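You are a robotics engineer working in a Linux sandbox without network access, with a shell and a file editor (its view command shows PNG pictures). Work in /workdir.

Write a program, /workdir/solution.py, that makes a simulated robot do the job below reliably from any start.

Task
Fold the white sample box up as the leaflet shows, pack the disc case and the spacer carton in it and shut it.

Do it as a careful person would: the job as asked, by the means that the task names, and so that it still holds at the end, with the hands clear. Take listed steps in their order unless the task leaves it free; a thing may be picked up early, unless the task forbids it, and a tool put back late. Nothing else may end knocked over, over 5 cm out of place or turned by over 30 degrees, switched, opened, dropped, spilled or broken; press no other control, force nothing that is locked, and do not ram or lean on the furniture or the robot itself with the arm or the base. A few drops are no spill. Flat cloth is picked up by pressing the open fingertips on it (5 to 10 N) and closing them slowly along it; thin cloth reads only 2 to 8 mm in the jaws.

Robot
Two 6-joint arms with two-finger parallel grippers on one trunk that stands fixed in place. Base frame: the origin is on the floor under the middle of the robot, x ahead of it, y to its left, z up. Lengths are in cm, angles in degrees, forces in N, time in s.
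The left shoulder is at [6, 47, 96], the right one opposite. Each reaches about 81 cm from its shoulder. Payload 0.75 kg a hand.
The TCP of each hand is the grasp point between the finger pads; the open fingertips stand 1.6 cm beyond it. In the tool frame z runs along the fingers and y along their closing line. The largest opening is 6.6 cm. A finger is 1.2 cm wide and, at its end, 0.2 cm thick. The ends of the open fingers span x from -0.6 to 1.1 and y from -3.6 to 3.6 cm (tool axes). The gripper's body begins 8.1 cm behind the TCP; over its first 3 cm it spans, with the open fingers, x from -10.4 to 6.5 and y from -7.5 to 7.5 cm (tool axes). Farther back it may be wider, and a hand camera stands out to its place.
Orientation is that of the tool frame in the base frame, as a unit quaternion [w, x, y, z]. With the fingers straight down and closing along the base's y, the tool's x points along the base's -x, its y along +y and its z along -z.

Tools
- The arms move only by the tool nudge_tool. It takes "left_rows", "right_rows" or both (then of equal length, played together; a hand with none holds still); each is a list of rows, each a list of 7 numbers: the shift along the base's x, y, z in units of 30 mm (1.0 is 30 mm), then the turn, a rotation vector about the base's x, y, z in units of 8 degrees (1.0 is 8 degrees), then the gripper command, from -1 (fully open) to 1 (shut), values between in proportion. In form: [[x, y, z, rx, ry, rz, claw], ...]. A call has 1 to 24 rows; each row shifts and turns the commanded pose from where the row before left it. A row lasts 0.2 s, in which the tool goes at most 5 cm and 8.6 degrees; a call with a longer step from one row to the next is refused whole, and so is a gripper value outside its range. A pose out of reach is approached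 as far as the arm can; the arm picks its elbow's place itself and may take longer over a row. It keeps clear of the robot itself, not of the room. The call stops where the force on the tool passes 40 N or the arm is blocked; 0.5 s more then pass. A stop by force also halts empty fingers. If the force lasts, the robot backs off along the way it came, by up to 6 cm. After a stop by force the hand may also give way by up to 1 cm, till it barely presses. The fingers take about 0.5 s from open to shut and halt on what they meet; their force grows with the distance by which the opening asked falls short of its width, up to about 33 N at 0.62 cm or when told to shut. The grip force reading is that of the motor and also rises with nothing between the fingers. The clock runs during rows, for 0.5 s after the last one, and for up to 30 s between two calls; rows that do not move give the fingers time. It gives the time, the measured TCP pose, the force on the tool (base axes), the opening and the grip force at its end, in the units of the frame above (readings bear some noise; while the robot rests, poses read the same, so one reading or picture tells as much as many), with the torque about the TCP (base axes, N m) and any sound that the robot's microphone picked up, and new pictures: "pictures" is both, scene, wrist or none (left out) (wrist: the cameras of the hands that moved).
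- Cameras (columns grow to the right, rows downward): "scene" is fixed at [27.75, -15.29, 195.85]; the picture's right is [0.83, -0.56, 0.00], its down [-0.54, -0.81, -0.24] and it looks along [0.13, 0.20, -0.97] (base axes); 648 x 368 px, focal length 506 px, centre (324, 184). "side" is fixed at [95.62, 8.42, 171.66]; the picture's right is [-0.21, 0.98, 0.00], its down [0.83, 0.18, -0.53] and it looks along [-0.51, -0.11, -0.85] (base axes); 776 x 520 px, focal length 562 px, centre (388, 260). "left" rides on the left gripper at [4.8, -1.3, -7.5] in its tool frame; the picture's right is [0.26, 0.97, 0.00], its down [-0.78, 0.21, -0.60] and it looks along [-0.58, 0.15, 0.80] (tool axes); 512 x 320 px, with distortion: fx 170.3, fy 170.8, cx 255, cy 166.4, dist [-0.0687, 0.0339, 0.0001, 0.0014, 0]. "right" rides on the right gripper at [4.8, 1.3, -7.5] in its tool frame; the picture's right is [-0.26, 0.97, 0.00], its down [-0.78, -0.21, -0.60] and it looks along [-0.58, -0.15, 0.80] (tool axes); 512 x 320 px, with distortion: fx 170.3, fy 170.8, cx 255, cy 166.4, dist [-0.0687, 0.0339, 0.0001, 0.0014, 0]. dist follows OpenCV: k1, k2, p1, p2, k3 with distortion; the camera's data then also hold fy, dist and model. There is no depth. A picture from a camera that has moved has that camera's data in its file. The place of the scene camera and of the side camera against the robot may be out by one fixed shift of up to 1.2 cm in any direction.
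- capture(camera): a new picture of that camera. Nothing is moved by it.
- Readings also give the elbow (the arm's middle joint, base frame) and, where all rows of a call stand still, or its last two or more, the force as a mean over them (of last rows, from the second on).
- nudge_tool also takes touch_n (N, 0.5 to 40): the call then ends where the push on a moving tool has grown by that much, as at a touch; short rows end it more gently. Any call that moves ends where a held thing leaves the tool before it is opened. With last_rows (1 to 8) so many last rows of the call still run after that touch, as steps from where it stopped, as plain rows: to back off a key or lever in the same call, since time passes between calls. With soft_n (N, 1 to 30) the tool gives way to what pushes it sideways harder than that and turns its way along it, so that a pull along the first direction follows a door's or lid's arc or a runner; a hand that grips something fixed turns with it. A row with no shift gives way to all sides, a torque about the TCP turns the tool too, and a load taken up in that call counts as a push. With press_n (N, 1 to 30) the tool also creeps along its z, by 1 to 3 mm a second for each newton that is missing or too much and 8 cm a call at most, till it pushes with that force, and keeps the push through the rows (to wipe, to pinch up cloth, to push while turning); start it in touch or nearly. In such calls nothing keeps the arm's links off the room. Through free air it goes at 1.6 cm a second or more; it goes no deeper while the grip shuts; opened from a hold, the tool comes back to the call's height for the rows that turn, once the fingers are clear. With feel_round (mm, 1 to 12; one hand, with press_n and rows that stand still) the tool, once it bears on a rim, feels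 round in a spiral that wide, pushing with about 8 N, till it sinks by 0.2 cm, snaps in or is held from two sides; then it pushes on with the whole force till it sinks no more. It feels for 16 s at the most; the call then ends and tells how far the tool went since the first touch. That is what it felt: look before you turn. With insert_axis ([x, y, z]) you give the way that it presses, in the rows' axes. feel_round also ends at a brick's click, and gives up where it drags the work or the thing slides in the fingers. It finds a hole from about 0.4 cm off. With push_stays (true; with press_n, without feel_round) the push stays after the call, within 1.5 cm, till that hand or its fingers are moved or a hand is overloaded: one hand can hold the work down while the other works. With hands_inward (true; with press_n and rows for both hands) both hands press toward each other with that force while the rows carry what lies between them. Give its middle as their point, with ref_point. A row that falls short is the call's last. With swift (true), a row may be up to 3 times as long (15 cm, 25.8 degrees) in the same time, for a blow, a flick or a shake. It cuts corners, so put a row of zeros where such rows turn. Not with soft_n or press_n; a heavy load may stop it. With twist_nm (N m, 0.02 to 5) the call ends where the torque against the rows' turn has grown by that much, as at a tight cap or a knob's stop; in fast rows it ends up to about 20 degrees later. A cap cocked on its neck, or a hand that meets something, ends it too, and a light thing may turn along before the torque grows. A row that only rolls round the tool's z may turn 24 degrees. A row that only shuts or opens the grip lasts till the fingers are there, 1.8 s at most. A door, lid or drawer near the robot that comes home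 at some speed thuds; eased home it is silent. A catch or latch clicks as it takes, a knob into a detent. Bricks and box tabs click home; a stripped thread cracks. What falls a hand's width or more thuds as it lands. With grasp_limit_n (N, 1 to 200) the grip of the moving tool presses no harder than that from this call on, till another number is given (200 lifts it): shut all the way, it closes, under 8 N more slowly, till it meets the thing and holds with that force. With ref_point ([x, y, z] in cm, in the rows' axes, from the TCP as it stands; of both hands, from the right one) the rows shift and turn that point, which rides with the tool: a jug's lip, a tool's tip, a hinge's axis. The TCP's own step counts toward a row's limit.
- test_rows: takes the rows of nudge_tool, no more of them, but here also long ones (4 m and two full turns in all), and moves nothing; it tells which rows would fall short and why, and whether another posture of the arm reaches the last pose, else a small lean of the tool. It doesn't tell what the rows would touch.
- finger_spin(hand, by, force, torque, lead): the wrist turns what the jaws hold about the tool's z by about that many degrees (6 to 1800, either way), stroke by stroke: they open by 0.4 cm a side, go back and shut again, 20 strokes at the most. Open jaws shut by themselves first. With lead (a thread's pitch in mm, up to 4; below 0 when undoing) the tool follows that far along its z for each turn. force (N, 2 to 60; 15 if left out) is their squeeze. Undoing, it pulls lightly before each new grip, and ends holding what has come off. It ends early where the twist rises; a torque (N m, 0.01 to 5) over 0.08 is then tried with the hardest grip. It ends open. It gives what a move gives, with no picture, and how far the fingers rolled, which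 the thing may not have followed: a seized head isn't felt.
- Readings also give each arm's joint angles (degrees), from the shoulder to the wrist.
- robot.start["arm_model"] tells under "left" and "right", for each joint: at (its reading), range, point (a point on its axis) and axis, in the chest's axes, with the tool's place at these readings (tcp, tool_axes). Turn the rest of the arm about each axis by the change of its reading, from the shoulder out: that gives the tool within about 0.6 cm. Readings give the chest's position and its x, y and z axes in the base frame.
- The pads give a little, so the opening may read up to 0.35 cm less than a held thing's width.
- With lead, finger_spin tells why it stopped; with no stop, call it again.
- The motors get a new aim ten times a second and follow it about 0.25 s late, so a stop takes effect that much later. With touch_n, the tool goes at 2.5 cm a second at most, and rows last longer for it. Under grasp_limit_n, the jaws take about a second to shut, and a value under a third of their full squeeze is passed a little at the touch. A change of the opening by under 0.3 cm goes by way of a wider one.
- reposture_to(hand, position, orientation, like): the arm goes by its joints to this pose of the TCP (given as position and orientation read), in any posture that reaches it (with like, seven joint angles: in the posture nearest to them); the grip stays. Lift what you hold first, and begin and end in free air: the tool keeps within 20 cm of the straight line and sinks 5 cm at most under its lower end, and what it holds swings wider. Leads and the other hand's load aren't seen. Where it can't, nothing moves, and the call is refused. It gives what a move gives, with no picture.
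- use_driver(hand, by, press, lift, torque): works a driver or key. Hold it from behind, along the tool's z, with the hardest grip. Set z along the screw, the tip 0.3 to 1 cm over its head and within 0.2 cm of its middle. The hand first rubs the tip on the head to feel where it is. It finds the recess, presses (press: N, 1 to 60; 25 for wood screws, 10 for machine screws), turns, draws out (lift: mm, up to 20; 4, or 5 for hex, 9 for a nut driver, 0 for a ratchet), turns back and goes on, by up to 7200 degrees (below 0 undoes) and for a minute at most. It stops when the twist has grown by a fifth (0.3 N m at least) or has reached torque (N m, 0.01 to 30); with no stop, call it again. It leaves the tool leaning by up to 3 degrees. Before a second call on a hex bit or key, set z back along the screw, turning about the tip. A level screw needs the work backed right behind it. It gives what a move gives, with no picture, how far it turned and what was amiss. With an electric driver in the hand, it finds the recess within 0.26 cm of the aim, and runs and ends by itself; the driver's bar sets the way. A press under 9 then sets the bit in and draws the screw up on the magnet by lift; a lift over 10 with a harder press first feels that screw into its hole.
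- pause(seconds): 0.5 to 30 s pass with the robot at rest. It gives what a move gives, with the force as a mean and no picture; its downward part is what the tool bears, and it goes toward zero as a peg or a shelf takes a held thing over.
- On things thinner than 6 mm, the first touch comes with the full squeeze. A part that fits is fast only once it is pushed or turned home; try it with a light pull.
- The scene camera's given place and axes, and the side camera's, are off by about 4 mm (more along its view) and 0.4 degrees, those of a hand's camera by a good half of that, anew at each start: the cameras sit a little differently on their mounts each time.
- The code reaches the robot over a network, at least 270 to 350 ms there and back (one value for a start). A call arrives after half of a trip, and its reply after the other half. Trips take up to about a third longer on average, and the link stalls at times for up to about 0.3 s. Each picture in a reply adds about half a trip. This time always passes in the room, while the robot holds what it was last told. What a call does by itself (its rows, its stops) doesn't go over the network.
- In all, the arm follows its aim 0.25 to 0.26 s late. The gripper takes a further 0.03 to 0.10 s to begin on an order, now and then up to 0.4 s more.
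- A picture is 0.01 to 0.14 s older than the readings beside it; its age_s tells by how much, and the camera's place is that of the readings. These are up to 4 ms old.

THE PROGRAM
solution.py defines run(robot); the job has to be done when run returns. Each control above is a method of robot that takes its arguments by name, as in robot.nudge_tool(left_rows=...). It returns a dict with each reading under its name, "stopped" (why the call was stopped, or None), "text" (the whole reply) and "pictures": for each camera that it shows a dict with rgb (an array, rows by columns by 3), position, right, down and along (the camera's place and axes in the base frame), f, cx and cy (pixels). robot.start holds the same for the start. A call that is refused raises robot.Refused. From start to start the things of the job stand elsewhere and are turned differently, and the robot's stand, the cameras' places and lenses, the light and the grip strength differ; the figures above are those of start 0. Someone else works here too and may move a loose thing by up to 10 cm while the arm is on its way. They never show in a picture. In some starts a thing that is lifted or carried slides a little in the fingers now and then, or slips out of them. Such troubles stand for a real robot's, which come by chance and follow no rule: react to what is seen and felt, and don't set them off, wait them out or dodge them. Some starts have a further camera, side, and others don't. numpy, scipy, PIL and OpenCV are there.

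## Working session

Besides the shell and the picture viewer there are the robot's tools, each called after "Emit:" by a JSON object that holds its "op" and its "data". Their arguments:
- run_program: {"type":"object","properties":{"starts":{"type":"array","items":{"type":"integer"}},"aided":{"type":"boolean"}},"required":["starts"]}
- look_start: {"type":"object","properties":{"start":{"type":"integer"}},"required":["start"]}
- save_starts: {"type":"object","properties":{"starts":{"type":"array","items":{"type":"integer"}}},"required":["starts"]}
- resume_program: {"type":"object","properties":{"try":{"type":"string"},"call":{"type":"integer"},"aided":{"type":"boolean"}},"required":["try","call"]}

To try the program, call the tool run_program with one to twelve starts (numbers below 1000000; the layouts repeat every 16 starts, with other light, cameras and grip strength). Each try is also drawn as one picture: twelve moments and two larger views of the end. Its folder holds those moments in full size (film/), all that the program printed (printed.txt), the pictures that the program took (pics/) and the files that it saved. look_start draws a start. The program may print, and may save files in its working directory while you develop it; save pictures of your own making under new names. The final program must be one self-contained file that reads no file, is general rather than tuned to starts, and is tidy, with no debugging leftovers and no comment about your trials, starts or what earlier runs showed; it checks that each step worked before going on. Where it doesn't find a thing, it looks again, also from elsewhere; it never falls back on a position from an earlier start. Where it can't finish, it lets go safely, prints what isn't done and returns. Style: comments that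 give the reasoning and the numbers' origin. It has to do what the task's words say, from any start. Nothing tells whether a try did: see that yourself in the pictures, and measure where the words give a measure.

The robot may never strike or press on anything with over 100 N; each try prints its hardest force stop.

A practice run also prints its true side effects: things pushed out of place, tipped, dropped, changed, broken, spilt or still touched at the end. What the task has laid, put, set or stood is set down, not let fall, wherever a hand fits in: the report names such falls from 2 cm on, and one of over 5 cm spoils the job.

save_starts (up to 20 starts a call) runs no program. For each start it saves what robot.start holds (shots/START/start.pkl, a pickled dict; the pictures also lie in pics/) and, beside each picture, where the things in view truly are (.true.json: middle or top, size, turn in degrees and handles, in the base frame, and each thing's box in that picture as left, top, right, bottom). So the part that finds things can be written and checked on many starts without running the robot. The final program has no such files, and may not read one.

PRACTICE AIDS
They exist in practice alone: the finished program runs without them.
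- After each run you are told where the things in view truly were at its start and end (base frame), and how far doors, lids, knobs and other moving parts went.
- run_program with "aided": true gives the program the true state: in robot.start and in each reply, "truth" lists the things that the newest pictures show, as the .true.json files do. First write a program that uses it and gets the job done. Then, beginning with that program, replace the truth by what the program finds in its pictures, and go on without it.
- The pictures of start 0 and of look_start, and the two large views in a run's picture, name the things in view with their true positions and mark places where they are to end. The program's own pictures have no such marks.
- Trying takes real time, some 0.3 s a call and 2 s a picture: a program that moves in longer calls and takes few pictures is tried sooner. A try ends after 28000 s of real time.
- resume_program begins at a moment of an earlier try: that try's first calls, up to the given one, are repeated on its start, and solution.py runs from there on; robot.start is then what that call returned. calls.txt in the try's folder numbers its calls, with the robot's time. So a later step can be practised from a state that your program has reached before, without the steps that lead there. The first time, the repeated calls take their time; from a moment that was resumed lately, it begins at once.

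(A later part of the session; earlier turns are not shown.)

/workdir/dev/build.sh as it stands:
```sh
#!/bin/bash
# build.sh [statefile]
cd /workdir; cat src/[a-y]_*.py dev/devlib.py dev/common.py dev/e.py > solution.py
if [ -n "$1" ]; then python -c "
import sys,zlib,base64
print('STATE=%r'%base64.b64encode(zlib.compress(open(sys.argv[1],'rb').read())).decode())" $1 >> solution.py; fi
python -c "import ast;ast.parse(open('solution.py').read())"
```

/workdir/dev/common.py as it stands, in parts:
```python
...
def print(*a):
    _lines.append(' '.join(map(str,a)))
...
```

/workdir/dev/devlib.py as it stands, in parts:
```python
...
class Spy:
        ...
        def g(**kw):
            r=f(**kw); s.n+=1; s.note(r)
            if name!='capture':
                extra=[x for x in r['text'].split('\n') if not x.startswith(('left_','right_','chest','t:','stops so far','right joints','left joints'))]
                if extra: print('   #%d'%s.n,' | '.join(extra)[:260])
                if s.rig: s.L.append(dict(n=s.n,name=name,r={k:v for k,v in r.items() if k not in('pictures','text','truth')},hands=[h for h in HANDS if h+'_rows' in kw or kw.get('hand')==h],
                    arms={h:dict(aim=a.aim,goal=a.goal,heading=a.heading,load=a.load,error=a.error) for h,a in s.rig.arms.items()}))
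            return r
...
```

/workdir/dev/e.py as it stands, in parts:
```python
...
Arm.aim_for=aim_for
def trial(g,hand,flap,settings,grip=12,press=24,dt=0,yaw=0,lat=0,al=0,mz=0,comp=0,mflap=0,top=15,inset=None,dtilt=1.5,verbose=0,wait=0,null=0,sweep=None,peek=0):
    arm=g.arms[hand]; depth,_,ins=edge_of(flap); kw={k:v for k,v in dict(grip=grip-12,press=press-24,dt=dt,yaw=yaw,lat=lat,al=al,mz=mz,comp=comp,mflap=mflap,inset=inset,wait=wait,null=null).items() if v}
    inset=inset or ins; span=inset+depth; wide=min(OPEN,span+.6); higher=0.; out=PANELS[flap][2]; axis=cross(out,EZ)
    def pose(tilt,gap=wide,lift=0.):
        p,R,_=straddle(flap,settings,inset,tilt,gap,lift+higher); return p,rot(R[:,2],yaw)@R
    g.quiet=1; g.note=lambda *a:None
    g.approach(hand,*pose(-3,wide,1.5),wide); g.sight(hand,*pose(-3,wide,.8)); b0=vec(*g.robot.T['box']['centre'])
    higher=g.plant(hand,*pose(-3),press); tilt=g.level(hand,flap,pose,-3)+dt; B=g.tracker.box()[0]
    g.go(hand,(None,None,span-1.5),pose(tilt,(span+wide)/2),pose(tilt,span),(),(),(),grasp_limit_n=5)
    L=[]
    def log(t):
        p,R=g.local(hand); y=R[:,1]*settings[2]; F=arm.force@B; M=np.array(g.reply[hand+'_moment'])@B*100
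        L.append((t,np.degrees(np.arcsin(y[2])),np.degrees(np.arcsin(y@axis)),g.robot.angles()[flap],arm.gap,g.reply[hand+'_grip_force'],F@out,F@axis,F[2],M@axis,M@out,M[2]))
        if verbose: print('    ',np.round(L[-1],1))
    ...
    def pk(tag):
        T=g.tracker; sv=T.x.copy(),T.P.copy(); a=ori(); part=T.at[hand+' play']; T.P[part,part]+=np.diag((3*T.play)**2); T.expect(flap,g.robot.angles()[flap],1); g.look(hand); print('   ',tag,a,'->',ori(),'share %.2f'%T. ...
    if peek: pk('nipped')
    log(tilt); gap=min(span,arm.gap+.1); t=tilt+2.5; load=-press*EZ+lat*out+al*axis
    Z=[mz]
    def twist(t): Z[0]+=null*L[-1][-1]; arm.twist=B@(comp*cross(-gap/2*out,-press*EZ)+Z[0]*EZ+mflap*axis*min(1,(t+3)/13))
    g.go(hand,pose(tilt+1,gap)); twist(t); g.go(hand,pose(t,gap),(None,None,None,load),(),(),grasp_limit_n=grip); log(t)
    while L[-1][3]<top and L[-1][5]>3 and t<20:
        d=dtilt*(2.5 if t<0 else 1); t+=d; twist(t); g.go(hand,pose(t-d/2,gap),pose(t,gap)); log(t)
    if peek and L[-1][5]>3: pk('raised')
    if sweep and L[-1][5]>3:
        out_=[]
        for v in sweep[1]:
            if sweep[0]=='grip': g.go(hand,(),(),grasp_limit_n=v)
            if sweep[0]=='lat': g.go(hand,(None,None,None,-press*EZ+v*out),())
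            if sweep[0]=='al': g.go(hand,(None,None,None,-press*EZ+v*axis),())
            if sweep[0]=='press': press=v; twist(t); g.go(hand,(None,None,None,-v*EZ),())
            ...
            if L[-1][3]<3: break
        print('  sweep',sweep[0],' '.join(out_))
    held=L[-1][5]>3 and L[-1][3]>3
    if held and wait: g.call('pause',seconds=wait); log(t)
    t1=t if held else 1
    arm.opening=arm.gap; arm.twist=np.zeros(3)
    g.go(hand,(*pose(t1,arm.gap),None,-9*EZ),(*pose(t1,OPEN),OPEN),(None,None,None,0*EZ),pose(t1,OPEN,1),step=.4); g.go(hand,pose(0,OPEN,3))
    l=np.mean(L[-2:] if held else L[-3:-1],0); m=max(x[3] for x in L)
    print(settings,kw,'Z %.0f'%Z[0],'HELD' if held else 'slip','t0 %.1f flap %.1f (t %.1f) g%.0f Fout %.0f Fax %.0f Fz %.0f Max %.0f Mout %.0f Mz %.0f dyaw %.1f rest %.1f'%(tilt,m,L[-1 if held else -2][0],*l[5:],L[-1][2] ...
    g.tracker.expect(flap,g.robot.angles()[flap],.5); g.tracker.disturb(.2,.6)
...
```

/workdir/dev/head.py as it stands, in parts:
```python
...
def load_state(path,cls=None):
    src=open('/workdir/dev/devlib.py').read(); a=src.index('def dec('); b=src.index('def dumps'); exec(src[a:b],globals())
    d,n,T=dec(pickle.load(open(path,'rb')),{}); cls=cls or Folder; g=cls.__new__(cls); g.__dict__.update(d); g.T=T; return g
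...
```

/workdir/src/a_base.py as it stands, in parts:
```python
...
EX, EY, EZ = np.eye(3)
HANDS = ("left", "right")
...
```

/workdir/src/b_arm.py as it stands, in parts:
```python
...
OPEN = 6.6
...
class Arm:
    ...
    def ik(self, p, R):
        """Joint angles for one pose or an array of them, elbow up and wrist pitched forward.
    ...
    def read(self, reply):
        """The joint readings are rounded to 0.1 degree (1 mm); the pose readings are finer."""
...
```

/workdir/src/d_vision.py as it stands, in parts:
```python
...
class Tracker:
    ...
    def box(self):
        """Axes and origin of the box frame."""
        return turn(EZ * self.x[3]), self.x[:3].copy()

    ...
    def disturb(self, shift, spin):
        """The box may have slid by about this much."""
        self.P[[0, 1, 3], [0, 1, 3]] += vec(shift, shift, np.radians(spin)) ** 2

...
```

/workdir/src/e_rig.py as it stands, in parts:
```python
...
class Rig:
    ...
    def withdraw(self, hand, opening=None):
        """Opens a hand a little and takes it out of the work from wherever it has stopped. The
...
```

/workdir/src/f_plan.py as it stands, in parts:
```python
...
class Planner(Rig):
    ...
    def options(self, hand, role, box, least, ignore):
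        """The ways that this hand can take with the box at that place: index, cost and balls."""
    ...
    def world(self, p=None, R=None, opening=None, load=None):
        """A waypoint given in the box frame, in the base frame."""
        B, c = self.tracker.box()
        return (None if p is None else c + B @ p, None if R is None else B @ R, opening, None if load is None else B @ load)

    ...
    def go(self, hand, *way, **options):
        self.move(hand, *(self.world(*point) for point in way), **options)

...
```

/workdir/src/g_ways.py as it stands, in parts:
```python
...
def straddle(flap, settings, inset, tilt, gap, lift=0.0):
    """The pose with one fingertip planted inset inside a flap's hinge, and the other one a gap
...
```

Emit:
{"op": "resume_program", "data": {"try": "runs/066_start145", "call": 88, "aided": true}}

```text
start 145: the program ran to its end; ended at 447 s after 113 calls; force stops 0; side effects: none; picture: runs/074_start145/film.png
truly, at the start (base frame, cm): white sample box middle [37.0, 10.0, 74.1], turned 51.0 degrees; disc case middle [58.3, -10.4, 75.1], turned 51.0 degrees; white sample box inside top [36.9, 10.1, 74.3], turned 51.0 degrees; spacer carton middle [68.9, -15.9, 75.1], turned 115.0 degrees; white sample box right back ear middle [35.2, 26.5, 74.1], turned to 0.0 degrees (shut 90.0, open 0.0); white sample box right side middle [44.3, 19.2, 74.1], turned to 0.0 degrees (shut 90.0, open 0.0); white sample box back wall middle [27.9, 17.4, 74.1], turned to -0.0 degrees (shut 90.0, open 0.0); leaflet middle [58.6, 31.6, 87.3], turned -43.0 degrees; white sample box right lid wing middle [25.6, 32.9, 74.1], turned to 0.0 degrees (shut 90.0, open 0.0); white sample box lid middle [19.1, 24.4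, 74.1], turned to 0.0 degrees (shut 90.0, open 0.0); white sample box right front ear middle [53.5, 11.8, 74.1], turned to -0.0 degrees (shut 90.0, open 0.0); white sample box left back ear middle [20.6, 8.2, 74.1], turned to 0.0 degrees (shut 90.0, open 0.0); white sample box front wall middle [46.1, 2.7, 74.1], turned to -0.0 degrees (shut 90.0, open 0.0); white sample box left side middle [29.7, 0.9, 74.1], turned to 0.0 degrees (shut 90.0, open 0.0); white sample box wall top middle [48.4, 0.9, 74.1], turned to -0.0 degrees (shut 90.0, open 0.0); white sample box left lid wing middle [12.2, 16.3, 74.1], turned to 0.0 degrees (shut 90.0, open 0.0)
truly, at the end (base frame, cm): white sample box middle [37.1, 10.7, 74.2], turned 51.0 degrees; disc case middle [61.2, -31.8, 75.1], turned 0.0 degrees; white sample box inside top [37.0, 10.8, 74.3], turned 51.0 degrees; spacer carton middle [68.9, -15.9, 75.1], turned 115.0 degrees; white sample box left side middle [29.7, 1.7, 74.2], turned to 0.1 degrees (shut 90.0, open 0.0); white sample box left front ear middle [38.8, -5.8, 74.2], turned to 0.1 degrees (shut 90.0, open 0.0); white sample box left back ear middle [20.7, 9.1, 74.2], turned to 0.1 degrees (shut 90.0, open 0.0); white sample box front wall middle [46.2, 3.3, 74.2], turned to 0.1 degrees (shut 90.0, open 0.0); white sample box wall top middle [48.5, 1.5, 74.2], turned to -0.0 degrees (shut 90.0, open 0.0); white sample box back wall middle [28.1, 18.2, 74.2], turned to 0.0 degrees (shut 90.0, open 0.0); white sample box inner wall middle [50.7, -0.3, 74.2], turned to -0.0 degrees (shut 90.0, open 0.0); white sample box right side middle [44.6, 19.8, 74.1], turned to -0.0 degrees (shut 90.0, open 0.0); white sample box right front ear middle [53.7,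 12.3, 74.2], turned to 0.0 degrees (shut 90.0, open 0.0); white sample box left lid wing middle [12.4, 17.2, 74.2], turned to 0.1 degrees (shut 90.0, open 0.0); white sample box right back ear middle [35.5, 27.2, 74.2], turned to 0.1 degrees (shut 90.0, open 0.0); white sample box lid middle [19.4, 25.2, 74.2], turned to -0.0 degrees (shut 90.0, open 0.0)
truly, parts that move: white sample box right back ear turns from 90 (shut) to 0 (open) degrees: 0 at the start, 0 to 0.1 on the way, 0.1 at the end; white sample box right side turns from 90 (shut) to 0 (open) degrees: 0 at the start, 0 to 0 on the way, -0 at the end; white sample box back wall turns from 90 (shut) to 0 (open) degrees: -0 at the start, -0 to 0.1 on the way, 0 at the end; white sample box right lid wing turns from 90 (shut) to 0 (open) degrees: 0 at the start, 0 to 0 on the way, 0 at the end; white sample box lid turns from 90 (shut) to 0 (open) degrees: 0 at the start, -0.1 to 0 on the way, -0 at the end; white sample box right front ear turns from 90 (shut) to 0 (open) degrees: -0 at the start, -0 to -0 on the way, 0 at the end; white sample box left back ear turns from 90 (shut) to 0 (open) degrees: 0 at the start, 0 to 0.1 on the way, 0.1 at the end; white sample box front wall turns from 90 (shut) to 0 (open) degrees: -0 at the start, -0 to 0.1 on the way, 0.1 at the end
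    nipped tilt -2.1 yaw -0.0 lean 0.1 z 0.23 -> tilt -2.1 yaw 0.0 lean 0.1 z 0.26 share 1.03
    raised tilt 4.6 yaw 0.1 lean -0.4 z 0.59 -> tilt 4.6 yaw 0.0 lean -0.4 z 0.60 share 0.96
(-1.75, 0, -1) {} Z 0 HELD t0 -2.8 flap 8.0 (t 5.0) g11 Fout 2 Fax -4 Fz 18 Max -52 Mout 1 Mz 6 dyaw 0.0 rest 0.2 [0.2 0.1]
    nipped tilt -2.2 yaw -0.1 lean 0.3 z 0.19 -> tilt -2.1 yaw 0.0 lean 0.4 z 0.22 share 1.03
    raised tilt 4.4 yaw -0.1 lean 0.2 z 0.58 -> tilt 4.5 yaw -0.2 lean 0.0 z 0.54 share 0.95
(-1.75, 0, -1) {'comp': 1} Z 0 HELD t0 -2.8 flap 8.1 (t 3.5) g11 Fout -2 Fax -0 Fz 22 Max -68 Mout -3 Mz -20 dyaw -0.0 rest 0.2 [-0.1  0.1]
(-1.75, 0, -1) {'grip': -3, 'yaw': 3} Z 0 slip t0 -2.8 flap 12.8 (t 9.5) g8 Fout 2 Fax -2 Fz 22 Max -73 Mout 3 Mz 23 dyaw 1.1 rest 0.1 [ 0.1 -0. ]
(-1.75, 0, -1) {'grip': -3, 'yaw': 6} Z 0 slip t0 -2.5 flap 9.2 (t 6.0) g7 Fout 1 Fax -1 Fz 24 Max -84 Mout -9 Mz 20 dyaw 0.4 rest 0.1 [0. 0.]
(-1.75, 0, -1) {'grip': -3, 'dt': -1.5} Z 0 slip t0 -4.2 flap 11.7 (t 9.5) g7 Fout 5 Fax -3 Fz 20 Max -47 Mout -20 Mz 13 dyaw 1.1 rest 0.1 [0.2 0. ]
(-1.75, 0, -1) {'grip': -3, 'comp': 1, 'null': 0.4} Z -6 slip t0 -2.8 flap 12.5 (t 8.0) g8 Fout -0 Fax -1 Fz 20 Max -72 Mout 4 Mz 6 dyaw -0.4 rest 0.1 [0.1 0.1]
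```

```bash
cd /workdir; cat dev/trial.py > dev/e.py; cat >> dev/e.py <<'E'
def main(g):
    S=(-1.75,0,-1); K=dict(comp=1,null=.3)
    trial(g,'left','left side',S,press=31,top=12,sweep=('grip',range(14,26)),**K)
    trial(g,'left','left side',S,top=12,sweep=('press',range(22,4,-2)),**K)
    trial(g,'left','left side',S,lat=-5,top=12,sweep=('grip',range(14,26)),**K)
    trial(g,'left','left side',S,lat=-5,top=20,**K)
    trial(g,'left','left side',S,press=31,grip=14,top=20,**K)
E
dev/build.sh runs/066_start145/state_88.pkl
```

```text
(no output)
```

Emit:
{"op": "resume_program", "data": {"try": "runs/066_start145", "call": 88, "aided": true}}

```text
start 145: the program ran to its end; ended at 265 s after 23 calls; force stops 1, the hardest at 40 N; side effects: flatbox is still touched; picture: runs/075_start145/film.png
truly, at the start (base frame, cm): white sample box middle [37.0, 10.0, 74.1], turned 51.0 degrees; disc case middle [58.3, -10.4, 75.1], turned 51.0 degrees; white sample box inside top [36.9, 10.1, 74.3], turned 51.0 degrees; spacer carton middle [68.9, -15.9, 75.1], turned 115.0 degrees; white sample box right back ear middle [35.2, 26.5, 74.1], turned to 0.0 degrees (shut 90.0, open 0.0); white sample box right side middle [44.3, 19.2, 74.1], turned to 0.0 degrees (shut 90.0, open 0.0); white sample box back wall middle [27.9, 17.4, 74.1], turned to -0.0 degrees (shut 90.0, open 0.0); leaflet middle [58.6, 31.6, 87.3], turned -43.0 degrees; white sample box right lid wing middle [25.6, 32.9, 74.1], turned to 0.0 degrees (shut 90.0, open 0.0); white sample box lid middle [19.1, 24.4, 74.1], turned to 0.0 degrees (shut 90.0, open 0.0); white sample box right front ear middle [53.5, 11.8, 74.1], turned to -0.0 degrees (shut 90.0, open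 0.0); white sample box left back ear middle [20.6, 8.2, 74.1], turned to 0.0 degrees (shut 90.0, open 0.0); white sample box front wall middle [46.1, 2.7, 74.1], turned to -0.0 degrees (shut 90.0, open 0.0); white sample box left side middle [29.7, 0.9, 74.1], turned to 0.0 degrees (shut 90.0, open 0.0); white sample box wall top middle [48.4, 0.9, 74.1], turned to -0.0 degrees (shut 90.0, open 0.0); white sample box left lid wing middle [12.2, 16.3, 74.1], turned to 0.0 degrees (shut 90.0, open 0.0)
truly, at the end (base frame, cm): white sample box middle [37.1, 10.3, 74.1], turned 51.0 degrees; disc case middle [61.2, -31.8, 75.1], turned 0.0 degrees; white sample box inside top [36.9, 10.4, 74.3], turned 51.0 degrees; spacer carton middle [68.9, -15.9, 75.1], turned 115.0 degrees; white sample box left side middle [29.7, 1.1, 74.2], turned to 0.1 degrees (shut 90.0, open 0.0); white sample box left front ear middle [38.9, -6.2, 74.2], turned to 0.2 degrees (shut 90.0, open 0.0); white sample box left back ear middle [20.6, 8.5, 74.2], turned to 0.3 degrees (shut 90.0, open 0.0); white sample box front wall middle [46.2, 2.9, 74.2], turned to 0.5 degrees (shut 90.0, open 0.0); white sample box wall top middle [48.4, 1.1, 74.2], turned to 0.0 degrees (shut 90.0, open 0.0); white sample box back wall middle [27.9, 17.6, 74.2], turned to 0.0 degrees (shut 90.0, open 0.0); white sample box inner wall middle [50.7, -0.7, 74.2], turned to 0.0 degrees (shut 90.0, open 0.0); white sample box right side middle [44.4, 19.4, 74.2], turned to 0.3 degrees (shut 90.0, open 0.0); white sample box right front ear middle [53.5, 12.0, 74.2], turned to 0.2 degrees (shut 90.0, open 0.0); white sample box left lid wing middle [12.2, 16.5, 74.2], turned to 0.0 degrees (shut 90.0, open 0.0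); white sample box right back ear middle [35.3, 26.7, 74.2], turned to 1.2 degrees (shut 90.0, open 0.0); white sample box lid middle [19.2, 24.6, 74.2], turned to -0.1 degrees (shut 90.0, open 0.0)
truly, parts that move: white sample box right back ear turns from 90 (shut) to 0 (open) degrees: 0 at the start, 0 to 1.2 on the way, 1.2 at the end; white sample box right side turns from 90 (shut) to 0 (open) degrees: 0 at the start, 0 to 0.3 on the way, 0.3 at the end; white sample box back wall turns from 90 (shut) to 0 (open) degrees: -0 at the start, -0 to 0.1 on the way, 0 at the end; white sample box right lid wing turns from 90 (shut) to 0 (open) degrees: 0 at the start, 0 to 0 on the way, 0 at the end; white sample box lid turns from 90 (shut) to 0 (open) degrees: 0 at the start, -0.1 to 0 on the way, -0.1 at the end; white sample box right front ear turns from 90 (shut) to 0 (open) degrees: -0 at the start, -0 to 0.2 on the way, 0.2 at the end; white sample box left back ear turns from 90 (shut) to 0 (open) degrees: 0 at the start, 0 to 0.3 on the way, 0.3 at the end; white sample box front wall turns from 90 (shut) to 0 (open) degrees: -0 at the start, -0 to 0.5 on the way, 0.5 at the end
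   #111 stopped in row 4 (left hand): the force on the tool passed its limit at 40 N (the readings are from after the stop); the commanded pose is now the measured one
File "solution.py", line 822, in move
    self.play(hand, self.aims(hand, way, step), **options)
    ~~~~~~~~~^^^^^^^^^^^^^^^^^^^^^^^^^^^^^^^^^^^^^^^^^^^^^
  File "solution.py", line 811, in play
```

```bash
cd /workdir; cat dev/trial.py > dev/e.py; cat >> dev/e.py <<'E'
def T(g,*a,**k):
    try: trial(g,*a,**k)
    except Stopped as e: print(k,'stopped'); g.withdraw('left',OPEN); g.tracker.disturb(.4,1)
def main(g):
    S=(-1.75,0,-1); K=dict(comp=1,null=.3)
    T(g,'left','left side',S,top=12,sweep=('press',range(22,4,-2)),**K)
    T(g,'left','left side',S,press=28,top=12,sweep=('grip',range(14,26)),**K)
    T(g,'left','left side',S,lat=-4,top=12,sweep=('grip',range(14,26)),**K)
    T(g,'left','left side',S,lat=-4,top=20,**K)
    T(g,'left','left side',S,press=28,grip=14,top=20,**K)
E
dev/build.sh runs/066_start145/state_88.pkl
```

```text
(no output)
```

Emit:
{"op": "resume_program", "data": {"try": "runs/066_start145", "call": 88, "aided": true}}

```text
start 145: the program ran to its end; ended at 468 s after 127 calls; force stops 0; side effects: none; picture: runs/076_start145/film.png
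truly, at the start (base frame, cm): white sample box middle [37.0, 10.0, 74.1], turned 51.0 degrees; disc case middle [58.3, -10.4, 75.1], turned 51.0 degrees; white sample box inside top [36.9, 10.1, 74.3], turned 51.0 degrees; spacer carton middle [68.9, -15.9, 75.1], turned 115.0 degrees; white sample box right back ear middle [35.2, 26.5, 74.1], turned to 0.0 degrees (shut 90.0, open 0.0); white sample box right side middle [44.3, 19.2, 74.1], turned to 0.0 degrees (shut 90.0, open 0.0); white sample box back wall middle [27.9, 17.4, 74.1], turned to -0.0 degrees (shut 90.0, open 0.0); leaflet middle [58.6, 31.6, 87.3], turned -43.0 degrees; white sample box right lid wing middle [25.6, 32.9, 74.1], turned to 0.0 degrees (shut 90.0, open 0.0); white sample box lid middle [19.1, 24.4, 74.1], turned to 0.0 degrees (shut 90.0, open 0.0); white sample box right front ear middle [53.5, 11.8, 74.1], turned to -0.0 degrees (shut 90.0, open 0.0); white sample box left back ear middle [20.6, 8.2, 74.1], turned to 0.0 degrees (shut 90.0, open 0.0); white sample box front wall middle [46.1, 2.7, 74.1], turned to -0.0 degrees (shut 90.0, open 0.0); white sample box left side middle [29.7, 0.9, 74.1], turned to 0.0 degrees (shut 90.0, open 0.0); white sample box wall top middle [48.4, 0.9, 74.1], turned to -0.0 degrees (shut 90.0, open 0.0); white sample box left lid wing middle [12.2, 16.3, 74.1], turned to 0.0 degrees (shut 90.0, open 0.0)
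truly, at the end (base frame, cm): white sample box middle [37.3, 11.2, 74.1], turned 51.0 degrees; disc case middle [61.2, -31.8, 75.1], turned 0.0 degrees; white sample box inside top [37.2, 11.3, 74.3], turned 51.0 degrees; spacer carton middle [68.9, -15.9, 75.1], turned 115.0 degrees; white sample box left side middle [30.0, 2.0, 74.2], turned to 0.8 degrees (shut 90.0, open 0.0); white sample box left front ear middle [39.2, -5.3, 74.2], turned to 1.0 degrees (shut 90.0, open 0.0); white sample box left back ear middle [20.9, 9.3, 74.2], turned to 0.2 degrees (shut 90.0, open 0.0); white sample box front wall middle [46.5, 3.8, 74.2], turned to 0.1 degrees (shut 90.0, open 0.0); white sample box wall top middle [48.8, 2.0, 74.2], turned to 0.0 degrees (shut 90.0, open 0.0); white sample box back wall middle [28.2, 18.5, 74.2], turned to 0.0 degrees (shut 90.0, open 0.0); white sample box inner wall middle [51.0, 0.3, 74.2], turned to 0.0 degrees (shut 90.0, open 0.0); white sample box right side middle [44.7, 20.3, 74.2], turned to 0.1 degrees (shut 90.0, open 0.0); white sample box right front ear middle [53.8, 13.0, 74.2], turned to 1.0 degrees (shut 90.0, open 0.0); white sample box left lid wing middle [12.5, 17.3, 74.2], turned to 0.1 degrees (shut 90.0, open 0.0); white sample box right back ear middle [35.5, 27.6, 74.2], turned to 0.1 degrees (shut 90.0, open 0.0); white sample box lid middle [19.4, 25.5, 74.2], turned to -0.0 degrees (shut 90.0, open 0.0)
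truly, parts that move: white sample box right back ear turns from 90 (shut) to 0 (open) degrees: 0 at the start, 0 to 0.1 on the way, 0.1 at the end; white sample box right side turns from 90 (shut) to 0 (open) degrees: 0 at the start, 0 to 0.1 on the way, 0.1 at the end; white sample box back wall turns from 90 (shut) to 0 (open) degrees: -0 at the start, -0 to 0.1 on the way, 0 at the end; white sample box right lid wing turns from 90 (shut) to 0 (open) degrees: 0 at the start, 0 to 0 on the way, 0 at the end; white sample box lid turns from 90 (shut) to 0 (open) degrees: 0 at the start, -0.1 to 0 on the way, -0 at the end; white sample box right front ear turns from 90 (shut) to 0 (open) degrees: -0 at the start, -0 to 1.2 on the way, 1 at the end; white sample box left back ear turns from 90 (shut) to 0 (open) degrees: 0 at the start, 0 to 0.3 on the way, 0.2 at the end; white sample box front wall turns from 90 (shut) to 0 (open) degrees: -0 at the start, -0 to 0.3 on the way, 0.1 at the end
  sweep press 22:12.2/6.03/g10/M-65 20:12.1/6.03/g12/M-68 18:12.0/5.91/g10/M-55 16:0.0/4.65/g0/M-30
(-1.75, 0, -1) {'comp': 1, 'null': 0.3} Z -4 slip t0 -2.5 flap 12.3 (t 7.5) g11 Fout 1 Fax -4 Fz 16 Max -61 Mout -13 Mz 4 dyaw -0.1 rest 0.1 [0.1 0.1]
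  sweep grip 14:12.5/6.06/g11/M-81 15:12.5/6.03/g16/M-89 16:12.5/6.03/g16/M-89 17:12.5/6.03/g16/M-86 18:12.5/6.03/g15/M-85 19:0.1/4.56/g0/M-57
(-1.75, 0, -1) {'press': 4, 'comp': 1, 'null': 0.3} Z -10 slip t0 -2.8 flap 12.5 (t 8.0) g16 Fout 0 Fax 1 Fz 26 Max -86 Mout 5 Mz 8 dyaw -0.0 rest 0.1 [0.4 0. ]
  sweep grip 14:13.1/6.00/g10/M-78 15:13.1/5.97/g16/M-55 16:13.1/5.97/g16/M-57 17:13.1/5.97/g15/M-55 18:13.1/5.94/g16/M-55 19:0.1/4.50/g0/M-50
(-1.75, 0, -1) {'lat': -4, 'comp': 1, 'null': 0.3} Z 3 slip t0 -2.8 flap 13.1 (t 9.5) g16 Fout 4 Fax -1 Fz 21 Max -55 Mout 5 Mz 8 dyaw -0.3 rest 0.1 [0.4 0.2]
(-1.75, 0, -1) {'lat': -4, 'comp': 1, 'null': 0.3} Z 10 slip t0 -2.8 flap 14.9 (t 11.0) g12 Fout 4 Fax -1 Fz 22 Max -69 Mout -7 Mz 6 dyaw 0.0 rest 0.1 [0.1 0.1]
(-1.75, 0, -1) {'grip': 2, 'press': 4, 'comp': 1, 'null': 0.3} Z -13 slip t0 -3.0 flap 15.4 (t 10.8) g11 Fout 1 Fax -4 Fz 27 Max -94 Mout -12 Mz 5 dyaw 0.4 rest 0.8 [0.2 0.1]
```

```bash
cd /workdir; cat dev/trial.py > dev/e.py; cat >> dev/e.py <<'E'
def T(g,*a,**k):
    try: trial(g,*a,**k)
    except Stopped as e: print(k,'stopped'); g.withdraw('left',OPEN); g.tracker.disturb(.4,1)
def main(g):
    S=(-1.75,0,-1)
    T(g,'left','left side',S,press=27,lat=-3,grip=16,top=13)
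    T(g,'left','left side',S,press=27,lat=-3,grip=16,top=22,comp=1,verbose=1)
    T(g,'left','left wing',(26.5,0,-1),press=27,lat=-3,grip=16,top=22,comp=1)
E
dev/build.sh runs/066_start145/state_88.pkl
```

```text
(no output)
```

Emit:
{"op": "resume_program", "data": {"try": "runs/066_start145", "call": 88, "aided": true}}

```text
start 145: the program ran to its end; ended at 384 s after 137 calls; force stops 0; side effects: none; picture: runs/077_start145/film.png
truly, at the start (base frame, cm): white sample box middle [37.0, 10.0, 74.1], turned 51.0 degrees; disc case middle [58.3, -10.4, 75.1], turned 51.0 degrees; white sample box inside top [36.9, 10.1, 74.3], turned 51.0 degrees; spacer carton middle [68.9, -15.9, 75.1], turned 115.0 degrees; white sample box right back ear middle [35.2, 26.5, 74.1], turned to 0.0 degrees (shut 90.0, open 0.0); white sample box right side middle [44.3, 19.2, 74.1], turned to 0.0 degrees (shut 90.0, open 0.0); white sample box back wall middle [27.9, 17.4, 74.1], turned to -0.0 degrees (shut 90.0, open 0.0); leaflet middle [58.6, 31.6, 87.3], turned -43.0 degrees; white sample box right lid wing middle [25.6, 32.9, 74.1], turned to 0.0 degrees (shut 90.0, open 0.0); white sample box lid middle [19.1, 24.4, 74.1], turned to 0.0 degrees (shut 90.0, open 0.0); white sample box right front ear middle [53.5, 11.8, 74.1], turned to -0.0 degrees (shut 90.0, open 0.0); white sample box left back ear middle [20.6, 8.2, 74.1], turned to 0.0 degrees (shut 90.0, open 0.0); white sample box front wall middle [46.1, 2.7, 74.1], turned to -0.0 degrees (shut 90.0, open 0.0); white sample box left side middle [29.7, 0.9, 74.1], turned to 0.0 degrees (shut 90.0, open 0.0); white sample box wall top middle [48.4, 0.9, 74.1], turned to -0.0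 degrees (shut 90.0, open 0.0); white sample box left lid wing middle [12.2, 16.3, 74.1], turned to 0.0 degrees (shut 90.0, open 0.0)
truly, at the end (base frame, cm): white sample box middle [37.1, 10.4, 74.1], turned 51.0 degrees; disc case middle [61.2, -31.8, 75.1], turned 0.0 degrees; white sample box inside top [37.0, 10.5, 74.3], turned 51.0 degrees; spacer carton middle [68.9, -15.9, 75.1], turned 115.0 degrees; white sample box left lid wing middle [12.3, 16.7, 74.2], turned to 0.0 degrees (shut 90.0, open 0.0); white sample box left back ear middle [20.7, 8.7, 74.2], turned to 0.1 degrees (shut 90.0, open 0.0); white sample box lid middle [19.3, 24.8, 74.2], turned to -0.0 degrees (shut 90.0, open 0.0); white sample box back wall middle [28.0, 17.8, 74.2], turned to 0.0 degrees (shut 90.0, open 0.0); white sample box lid flap middle [10.9, 31.6, 74.1], turned to -0.0 degrees (shut 90.0, open 0.0); white sample box left side middle [29.7, 1.3, 74.2], turned to 0.1 degrees (shut 90.0, open 0.0); white sample box right lid wing middle [25.7, 33.4, 74.2], turned to -0.0 degrees (shut 90.0, open 0.0); white sample box right back ear middle [35.4, 26.9, 74.2], turned to 0.0 degrees (shut 90.0, open 0.0); white sample box right side middle [44.5, 19.5, 74.1], turned to -0.0 degrees (shut 90.0, open 0.0); white sample box left front ear middle [38.9, -6.1, 74.2], turned to 0.0 degrees (shut 90.0, open 0.0); white sample box front wall middle [46.2, 3.0, 74.2], turned to 0.0 degrees (shut 90.0, open 0.0); white sample box wall top middle [48.5, 1.2, 74.2], turned to -0.0 degrees (shut 90.0, open 0.0)
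truly, parts that move: white sample box right back ear turns from 90 (shut) to 0 (open) degrees: 0 at the start, 0 to 0 on the way, 0 at the end; white sample box right side turns from 90 (shut) to 0 (open) degrees: 0 at the start, 0 to 0 on the way, -0 at the end; white sample box back wall turns from 90 (shut) to 0 (open) degrees: -0 at the start, -0 to 0.1 on the way, 0 at the end; white sample box right lid wing turns from 90 (shut) to 0 (open) degrees: 0 at the start, 0 to 0 on the way, -0 at the end; white sample box lid turns from 90 (shut) to 0 (open) degrees: 0 at the start, -0.1 to 0 on the way, -0 at the end; white sample box right front ear turns from 90 (shut) to 0 (open) degrees: -0 at the start, -0 to -0 on the way, -0 at the end; white sample box left back ear turns from 90 (shut) to 0 (open) degrees: 0 at the start, 0 to 0.1 on the way, 0.1 at the end; white sample box front wall turns from 90 (shut) to 0 (open) degrees: -0 at the start, -0 to 0.1 on the way, 0 at the end
n: row 1 (row 1: the arm would meet the robot's body; short by 4.2 cm and 6.0 degrees)
   #170 left hand out of reach, approached as far as the arm can: row 1 (row 1: the arm would meet the robot's body; short by 4.2 cm and 6.0 degrees)
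   #171 left hand out of reach, approached as far as the arm can: row 1 (row 1: the arm would meet the robot's body; short by 4.2 cm and 6.0 degrees)
   #172 left hand out of reach, approached as far as the arm can: row 1 (row 1: the arm would meet the robot's body; short by 4.2 cm and 6.0 degrees)
   #173 left hand out of reach, approached as far as the arm can: row 1 (row 1: the arm would meet the robot's body; short by 4.1 cm and 6.0 degrees)
   #174 left hand out of reach, approached as far as the arm can: row 1 (row 1: the arm would meet the robot's body; short by 4.2 cm and 6.0 degrees)
   #175 left hand out of reach, approached as far as the arm can: row 1 (row 1: the arm would meet the robot's body; short by 4.2 cm and 5.0 degrees)
   #176 left hand out of reach, approached as far as the arm can: row 1 (row 1: the arm would meet the robot's body; short by 4.2 cm and 5.0 degrees)
   #177 left hand out of reach, approached as far as the arm can: row 1 (row 1: the arm would meet the robot's body; short by 4.2 cm and 5.0 degrees)
   #178 left hand out of reach, approached as far as the arm can: row 1 (row 1: the arm would meet the robot's body; short by 4.2 cm and 5.0 degrees)
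   #179 left hand out of reach, approached as far as the arm can: row 1 (row 1: the arm would meet the robot's body; short by 4.2 cm and 5.0 degrees)
   #180 left hand out of reach, approached as far as the arm can: row 1 (row 1: the arm would meet the robot's body; short by 4.2 cm and 6.0 degrees)
   #181 left hand out of reach, approached as far as the arm can: row 1 (row 1: the arm would meet the robot's body; short by 4.4 cm and 5.0 degrees)
   #182 left hand out of reach, approached as far as the arm can: row 1 (row 1: the arm would meet the robot's body; short by 4.2 cm and 5.0 degrees)
   #183 left hand out of reach, approached as far as the arm can: row 1 (row 1: the arm would meet the robot's body; short by 4.3 cm and 6.0 degrees)
   #184 left hand out of reach, approached as far as the arm can: row 1 (row 1: the arm would meet the robot's body; short by 4.0 cm and 7.0 degrees)
(26.5, 0, -1) {'grip': 4, 'press': 3, 'lat': -3, 'comp': 1} Z 0 slip t0 0.5 flap 0.0 (t 0.5) g0 Fout 1 Fax -1 Fz 0 Max -4 Mout -7 Mz -3 dyaw -0.1 rest 0.0 [0. 0.]
```

```bash
cd /workdir; grep -v "out of reach" runs/077_start145/out.txt | cut -c1-200 | head -30
```

```text
(-1.75, 0, -1) {'grip': 4, 'press': 3, 'lat': -3} Z 0 slip t0 -2.8 flap 11.7 (t 9.5) g15 Fout 6 Fax -3 Fz 22 Max -53 Mout -3 Mz 22 dyaw 1.0 rest 0.1 [ 0.1 -0. ]
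     [ -2.8  -1.9  -0.1   0.4   6.1   5.6  -0.3  -2.2  20.7 -52.3  -3.8  -8. ]
     [ -0.2   0.7  -0.1   3.5   6.   15.3   1.7  -0.4  22.6 -49.7   0.9 -18. ]
     [  3.5   3.7  -0.1   7.2   6.   15.1   3.6  -4.2  23.9 -78.8  -6.  -13. ]
     [  5.    5.2  -0.1   8.8   6.   15.3   2.5  -2.4  22.2 -65.7  -3.1   0. ]
     [  6.5   6.5  -0.1  10.3   6.   14.8   2.9  -1.8  21.1 -55.8   3.7  -4. ]
     [  8.    7.6  -0.1  11.7   6.   14.2   2.1  -2.2  21.2 -61.7   1.5   3. ]
     [  9.5   9.   -0.   13.4   6.   14.    3.9  -1.7  22.  -56.2  -0.5   2. ]
     [ 11.   10.2   0.   14.7   6.   14.1   3.1  -2.5  20.8 -63.6   3.8   5. ]
     [ 12.5  11.2   0.6   0.1   4.5   0.    2.    0.1  20.3 -33.9   2.1  -6. ]
(-1.75, 0, -1) {'grip': 4, 'press': 3, 'lat': -3, 'comp': 1} Z 0 slip t0 -2.8 flap 14.7 (t 11.0) g14 Fout 3 Fax -2 Fz 21 Max -60 Mout 2 Mz 4 dyaw 0.6 rest 0.1 [0.2 0.1]
   #130 stopped (left hand): the arm was blocked (hand on the robot's body); the commanded pose is now the measured one
(26.5, 0, -1) {'grip': 4, 'press': 3, 'lat': -3, 'comp': 1} Z 0 slip t0 0.5 flap 0.0 (t 0.5) g0 Fout 1 Fax -1 Fz 0 Max -4 Mout -7 Mz -3 dyaw -0.1 rest 0.0 [0. 0.]
```

```bash
cd /workdir; python3 - <<'E'
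s=open('dev/trial.py').read()
s=s.replace("sweep=None,peek=0):","sweep=None,peek=0,fz=0):").replace("null=null)","null=null,fz=fz)")
s=s.replace("t+=d; twist(t); g.go(hand,pose(t-d/2,gap),pose(t,gap)); log(t)","t+=d; press+=.6*(fz-L[-1][8])*bool(fz); twist(t); g.go(hand,(*pose(t-d/2,gap),None,-press*EZ+lat*out+al*axis),pose(t,gap)); log(t)")
s=s.replace("'Z %.0f'%Z[0],","'Z %.0f P %.0f'%(Z[0],press),")
open('dev/trial.py','w').write(s)
E
cat dev/trial.py > dev/e.py; cat >> dev/e.py <<'E'
def T(g,*a,**k):
    try: trial(g,*a,**k)
    except Stopped as e: print(k,'stopped'); g.withdraw('left',OPEN); g.tracker.disturb(.4,1)
def main(g):
    S=(-1.75,0,-1)
    T(g,'left','left side',S,press=27,lat=-3,grip=16,top=22,comp=1,fz=27,null=.3,verbose=1)
E
dev/build.sh runs/066_start145/state_88.pkl
```

```text
(no output)
```

Emit:
{"op": "resume_program", "data": {"try": "runs/066_start145", "call": 88, "aided": true}}

```text
start 145: the program ran to its end; ended at 265 s after 21 calls; force stops 0; side effects: none; picture: runs/078_start145/film.png
truly, at the start (base frame, cm): white sample box middle [37.0, 10.0, 74.1], turned 51.0 degrees; disc case middle [58.3, -10.4, 75.1], turned 51.0 degrees; white sample box inside top [36.9, 10.1, 74.3], turned 51.0 degrees; spacer carton middle [68.9, -15.9, 75.1], turned 115.0 degrees; white sample box right back ear middle [35.2, 26.5, 74.1], turned to 0.0 degrees (shut 90.0, open 0.0); white sample box right side middle [44.3, 19.2, 74.1], turned to 0.0 degrees (shut 90.0, open 0.0); white sample box back wall middle [27.9, 17.4, 74.1], turned to -0.0 degrees (shut 90.0, open 0.0); leaflet middle [58.6, 31.6, 87.3], turned -43.0 degrees; white sample box right lid wing middle [25.6, 32.9, 74.1], turned to 0.0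 degrees (shut 90.0, open 0.0); white sample box lid middle [19.1, 24.4, 74.1], turned to 0.0 degrees (shut 90.0, open 0.0); white sample box right front ear middle [53.5, 11.8, 74.1], turned to -0.0 degrees (shut 90.0, open 0.0); white sample box left back ear middle [20.6, 8.2, 74.1], turned to 0.0 degrees (shut 90.0, open 0.0); white sample box front wall middle [46.1, 2.7, 74.1], turned to -0.0 degrees (shut 90.0, open 0.0); white sample box left side middle [29.7, 0.9, 74.1], turned to 0.0 degrees (shut 90.0, open 0.0); white sample box wall top middle [48.4, 0.9, 74.1], turned to -0.0 degrees (shut 90.0, open 0.0); white sample box left lid wing middle [12.2, 16.3, 74.1], turned to 0.0 degrees (shut 90.0, open 0.0)
truly, at the end (base frame, cm): white sample box middle [37.0, 10.2, 74.1], turned 51.0 degrees; disc case middle [61.2, -31.8, 75.1], turned 0.0 degrees; white sample box inside top [36.9, 10.4, 74.3], turned 51.0 degrees; spacer carton middle [68.9, -15.9, 75.1], turned 115.0 degrees; white sample box left side middle [29.7, 1.1, 74.2], turned to 0.9 degrees (shut 90.0, open 0.0); white sample box left front ear middle [38.9, -6.2, 74.2], turned to 0.0 degrees (shut 90.0, open 0.0); white sample box left back ear middle [20.6, 8.4, 74.2], turned to 0.1 degrees (shut 90.0, open 0.0); white sample box front wall middle [46.2, 2.9, 74.2], turned to 0.1 degrees (shut 90.0, open 0.0); white sample box wall top middle [48.4, 1.1, 74.2], turned to -0.0 degrees (shut 90.0, open 0.0); white sample box back wall middle [27.9, 17.6, 74.2], turned to 0.0 degrees (shut 90.0, open 0.0); white sample box inner wall middle [50.7, -0.7, 74.2], turned to -0.0 degrees (shut 90.0, open 0.0); white sample box right side middle [44.4, 19.4, 74.1], turned to -0.0 degrees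 (shut 90.0, open 0.0); white sample box right front ear middle [53.5, 12.0, 74.2], turned to 0.0 degrees (shut 90.0, open 0.0); white sample box left lid wing middle [12.2, 16.5, 74.2], turned to 0.0 degrees (shut 90.0, open 0.0); white sample box right back ear middle [35.3, 26.7, 74.2], turned to 0.0 degrees (shut 90.0, open 0.0); white sample box lid middle [19.2, 24.6, 74.2], turned to -0.0 degrees (shut 90.0, open 0.0)
truly, parts that move: white sample box right back ear turns from 90 (shut) to 0 (open) degrees: 0 at the start, 0 to 0 on the way, 0 at the end; white sample box right side turns from 90 (shut) to 0 (open) degrees: 0 at the start, 0 to 0 on the way, -0 at the end; white sample box back wall turns from 90 (shut) to 0 (open) degrees: -0 at the start, -0 to 0.1 on the way, 0 at the end; white sample box right lid wing turns from 90 (shut) to 0 (open) degrees: 0 at the start, 0 to 0 on the way, 0 at the end; white sample box lid turns from 90 (shut) to 0 (open) degrees: 0 at the start, -0.1 to 0 on the way, -0 at the end; white sample box right front ear turns from 90 (shut) to 0 (open) degrees: -0 at the start, -0 to -0 on the way, 0 at the end; white sample box left back ear turns from 90 (shut) to 0 (open) degrees: 0 at the start, 0 to 0.1 on the way, 0.1 at the end; white sample box front wall turns from 90 (shut) to 0 (open) degrees: -0 at the start, -0 to 0.1 on the way, 0.1 at the end
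     [ -2.8  -2.   -0.4   0.2   6.    4.9  -0.6  -1.3  22.8 -60.9   2.3  -2. ]
     [ -0.2   0.8  -0.3   3.6   6.   15.1   2.5  -0.2  23.  -55.1  -9.7  -9. ]
     [  3.5   3.7  -0.3   7.3   6.   15.    2.5  -1.4  26.7 -72.4 -18.5   3. ]
     [  5.    5.4  -0.3   9.    6.   14.5   3.1  -2.   25.5 -64.5  -4.5   3. ]
     [  6.5   6.5  -0.4  10.3   6.   14.9   4.5  -1.4  27.5 -72.7  -8.5   5. ]
     [  8.    7.8  -0.4  12.    5.9  13.9   4.5  -1.9  25.4 -69.9  -8.8  10. ]
     [  9.5   9.2  -0.3  13.5   5.9  14.2   4.6  -3.7  28.1 -86.1 -20.6   6. ]
     [ 11.   10.5  -0.2  15.    5.9  13.4   4.1  -2.5  23.5 -72.9   2.9   8. ]
     [ 12.5  11.6  -0.2  16.2   5.9  14.1   4.6  -4.6  30.9 -92.2 -17.8   7. ]
     [ 14.   12.7  -0.1   1.3   4.5   0.1   2.   -2.3  27.  -49.6 -11.7  -4. ]
(-1.75, 0, -1) {'grip': 4, 'press': 3, 'lat': -3, 'comp': 1, 'null': 0.3, 'fz': 27} Z 9 P 30 slip t0 -2.8 flap 16.2 (t 12.5) g14 Fout 4 Fax -4 Fz 27 Max -83 Mout -7 Mz 8 dyaw 0.2 rest 0.9 [0.1 0.1]
```

```bash
cd /workdir; cat dev/head.py | head -40; cat > /tmp/t.py <<'E'
exec(open('/workdir/dev/head.py').read())
import sys
for f,flaps in (('runs/066_start145/state_88.pkl',('left side','right side')),('runs/066_start143/state_89.pkl',('left side',)),('runs/066_start148/state_111.pkl',('left side',))):
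    g=load_state(f)
    for flap in flaps:
      for hand in HANDS:
        role=g.roles[flap][0]; idx,cost,_=g.options(hand,role,g.tracker.box(),0,())
        for flip in (1,-1):
            b=[(round(c,1),role.settings[i]) for i,c in zip(idx,cost) if role.settings[i][2]==flip][:1]
            if b:
                arm=g.arms[hand]; q=arm.ik(*g.world(*straddle(flap,b[0][1],1,0,6)[:2])[:2])[0]; print(f[9:17],flap,hand,b,np.degrees(q).round())
print(np.degrees(g.arms['left'].limits))
E
python3 /tmp/t.py
```

```text
import glob,pickle,json,sys
for f in sorted(glob.glob('/workdir/src/[a-y]_*.py')): exec(compile(open(f).read(),f,'exec'))
np.set_printoptions(precision=2,suppress=True,linewidth=200)
def start(s): return pickle.load(open(f'/workdir/shots/{s}/start.pkl','rb'))
def truth(s):
    T={}
    for c in start(s)['pictures']:
        for t in json.load(open(f'/workdir/shots/{s}/pics/000_{c}.true.json'))['things']: T[t['name']]=t
    return T
def load_state(path,cls=None):
    src=open('/workdir/dev/devlib.py').read(); a=src.index('def dec('); b=src.index('def dumps'); exec(src[a:b],globals())
    d,n,T=dec(pickle.load(open(path,'rb')),{}); cls=cls or Folder; g=cls.__new__(cls); g.__dict__.update(d); g.T=T; return g
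def load_view(png):
    j=json.load(open(png[:-4]+'.json')); j['rgb']=cv2.imread(png)[...,::-1]; return View(png[:-4].split('_')[-1],j)
def drawfit(g,view,name,k=2):
    im=cv2.resize(view.rgb[...,::-1].astype('u1'),None,fx=k,fy=k,interpolation=cv2.INTER_CUBIC); uv,found,_=g.tracker.last
    for u,f in zip(uv,found): cv2.circle(im,(int((u[0]+.5)*k),int((u[1]+.5)*k)),1,(0,200,0) if f else (0,0,255),-1)
    cv2.imwrite(name,im)
def pic_for(run,n,cam):
    """The saved picture nearest to overlay v<n><cam>.jpg."""
    o=cv2.resize(cv2.imread('%s/v%03d%s.jpg'%(run,n,cam[0])),(64,40),interpolation=cv2.INTER_AREA).astype(float); best=(1e9,None)
    for f in glob.glob('%s/pics/*_%s.png'%(run,cam)):
        k=int(f.split('/')[-1].split('_')[0])
        if -5<k-n<140: best=min(best,(np.abs(cv2.resize(cv2.imread(f),(64,40),interpolation=cv2.INTER_AREA)-o).mean(),f))
    return best[1]
def state_before(run,n,cls=None):
    ks=[int(m[1]) for f in glob.glob(run+'/state_*.pkl') for m in [re.search(r'state_(\d+).pkl',f)] if m]
    return load_state('%s/state_%d.pkl'%(run,max(k for k in ks if k<=n)),cls or Job)
def set_arm(g,run,n):
    L=pickle.load(open(run+'/log.pkl','rb'))[1]; r=[l for l in L if l['n']<=n][-1]['r']
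    for h,a in g.arms.items(): a.read(r); g.tracker.age(h)
def arm_from_view(g,v):
    s=1 if v.name=='right' else -1
    C=np.array([[-.26*s,.97,0],[-.78,-.21*s,-.6],[-.58,-.15*s,.8]]).T; U,_,Vt=np.linalg.svd(C); C=U@Vt
    R=v.given[0]@C.T; p=v.given[1]-R@vec(4.8,1.3*s,-7.5)+R@TIP; a=g.arms[v.name]; a.q=a.ik(p,R)[0]; g.tracker.age(v.name)Traceback (most recent call last):
  File "/tmp/t.py", line 7, in <module>
    role=g.roles[flap][0]; idx,cost,_=g.options(hand,role,g.tracker.box(),0,())
         ^^^^^^^
AttributeError: 'Folder' object has no attribute 'roles'
```

```bash
cd /workdir; sed -i 's/    g=load_state(f)/    g=load_state(f); g.roles=make_roles()/' /tmp/t.py; python3 /tmp/t.py
```

```text
start145 left side left [(np.float64(0.7), (np.float64(-1.75), 0, -1))] [62. 51. 67. -0. 62. 23.]
start145 right side left [(np.float64(0.8), (np.float64(0.0), 0, 1))] [37. 41. 88. -0. 51. -2.]Traceback (most recent call last):
  File "/tmp/t.py", line 4, in <module>
    g=load_state(f); g.roles=make_roles()
  File "<string>", line 12, in load_state
FileNotFoundError: [Errno 2] No such file or directory: 'runs/066_start143/state_89.pkl'
```

```bash
cd /workdir; cat dev/trial.py > dev/e.py; cat >> dev/e.py <<'E'
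def T(g,*a,**k):
    try: trial(g,*a,**k)
    except Stopped as e: print(k,'stopped'); g.withdraw('left',OPEN); g.tracker.disturb(.4,1)
def main(g):
    S=(0,0,1)
    T(g,'left','right side',S,top=12,sweep=('grip',range(10,1,-1)))
    T(g,'left','right side',S,top=12,sweep=('press',range(22,4,-2)))
    T(g,'left','right side',S,top=22,verbose=1)
E
dev/build.sh runs/066_start145/state_88.pkl
```

```text
(no output)
```

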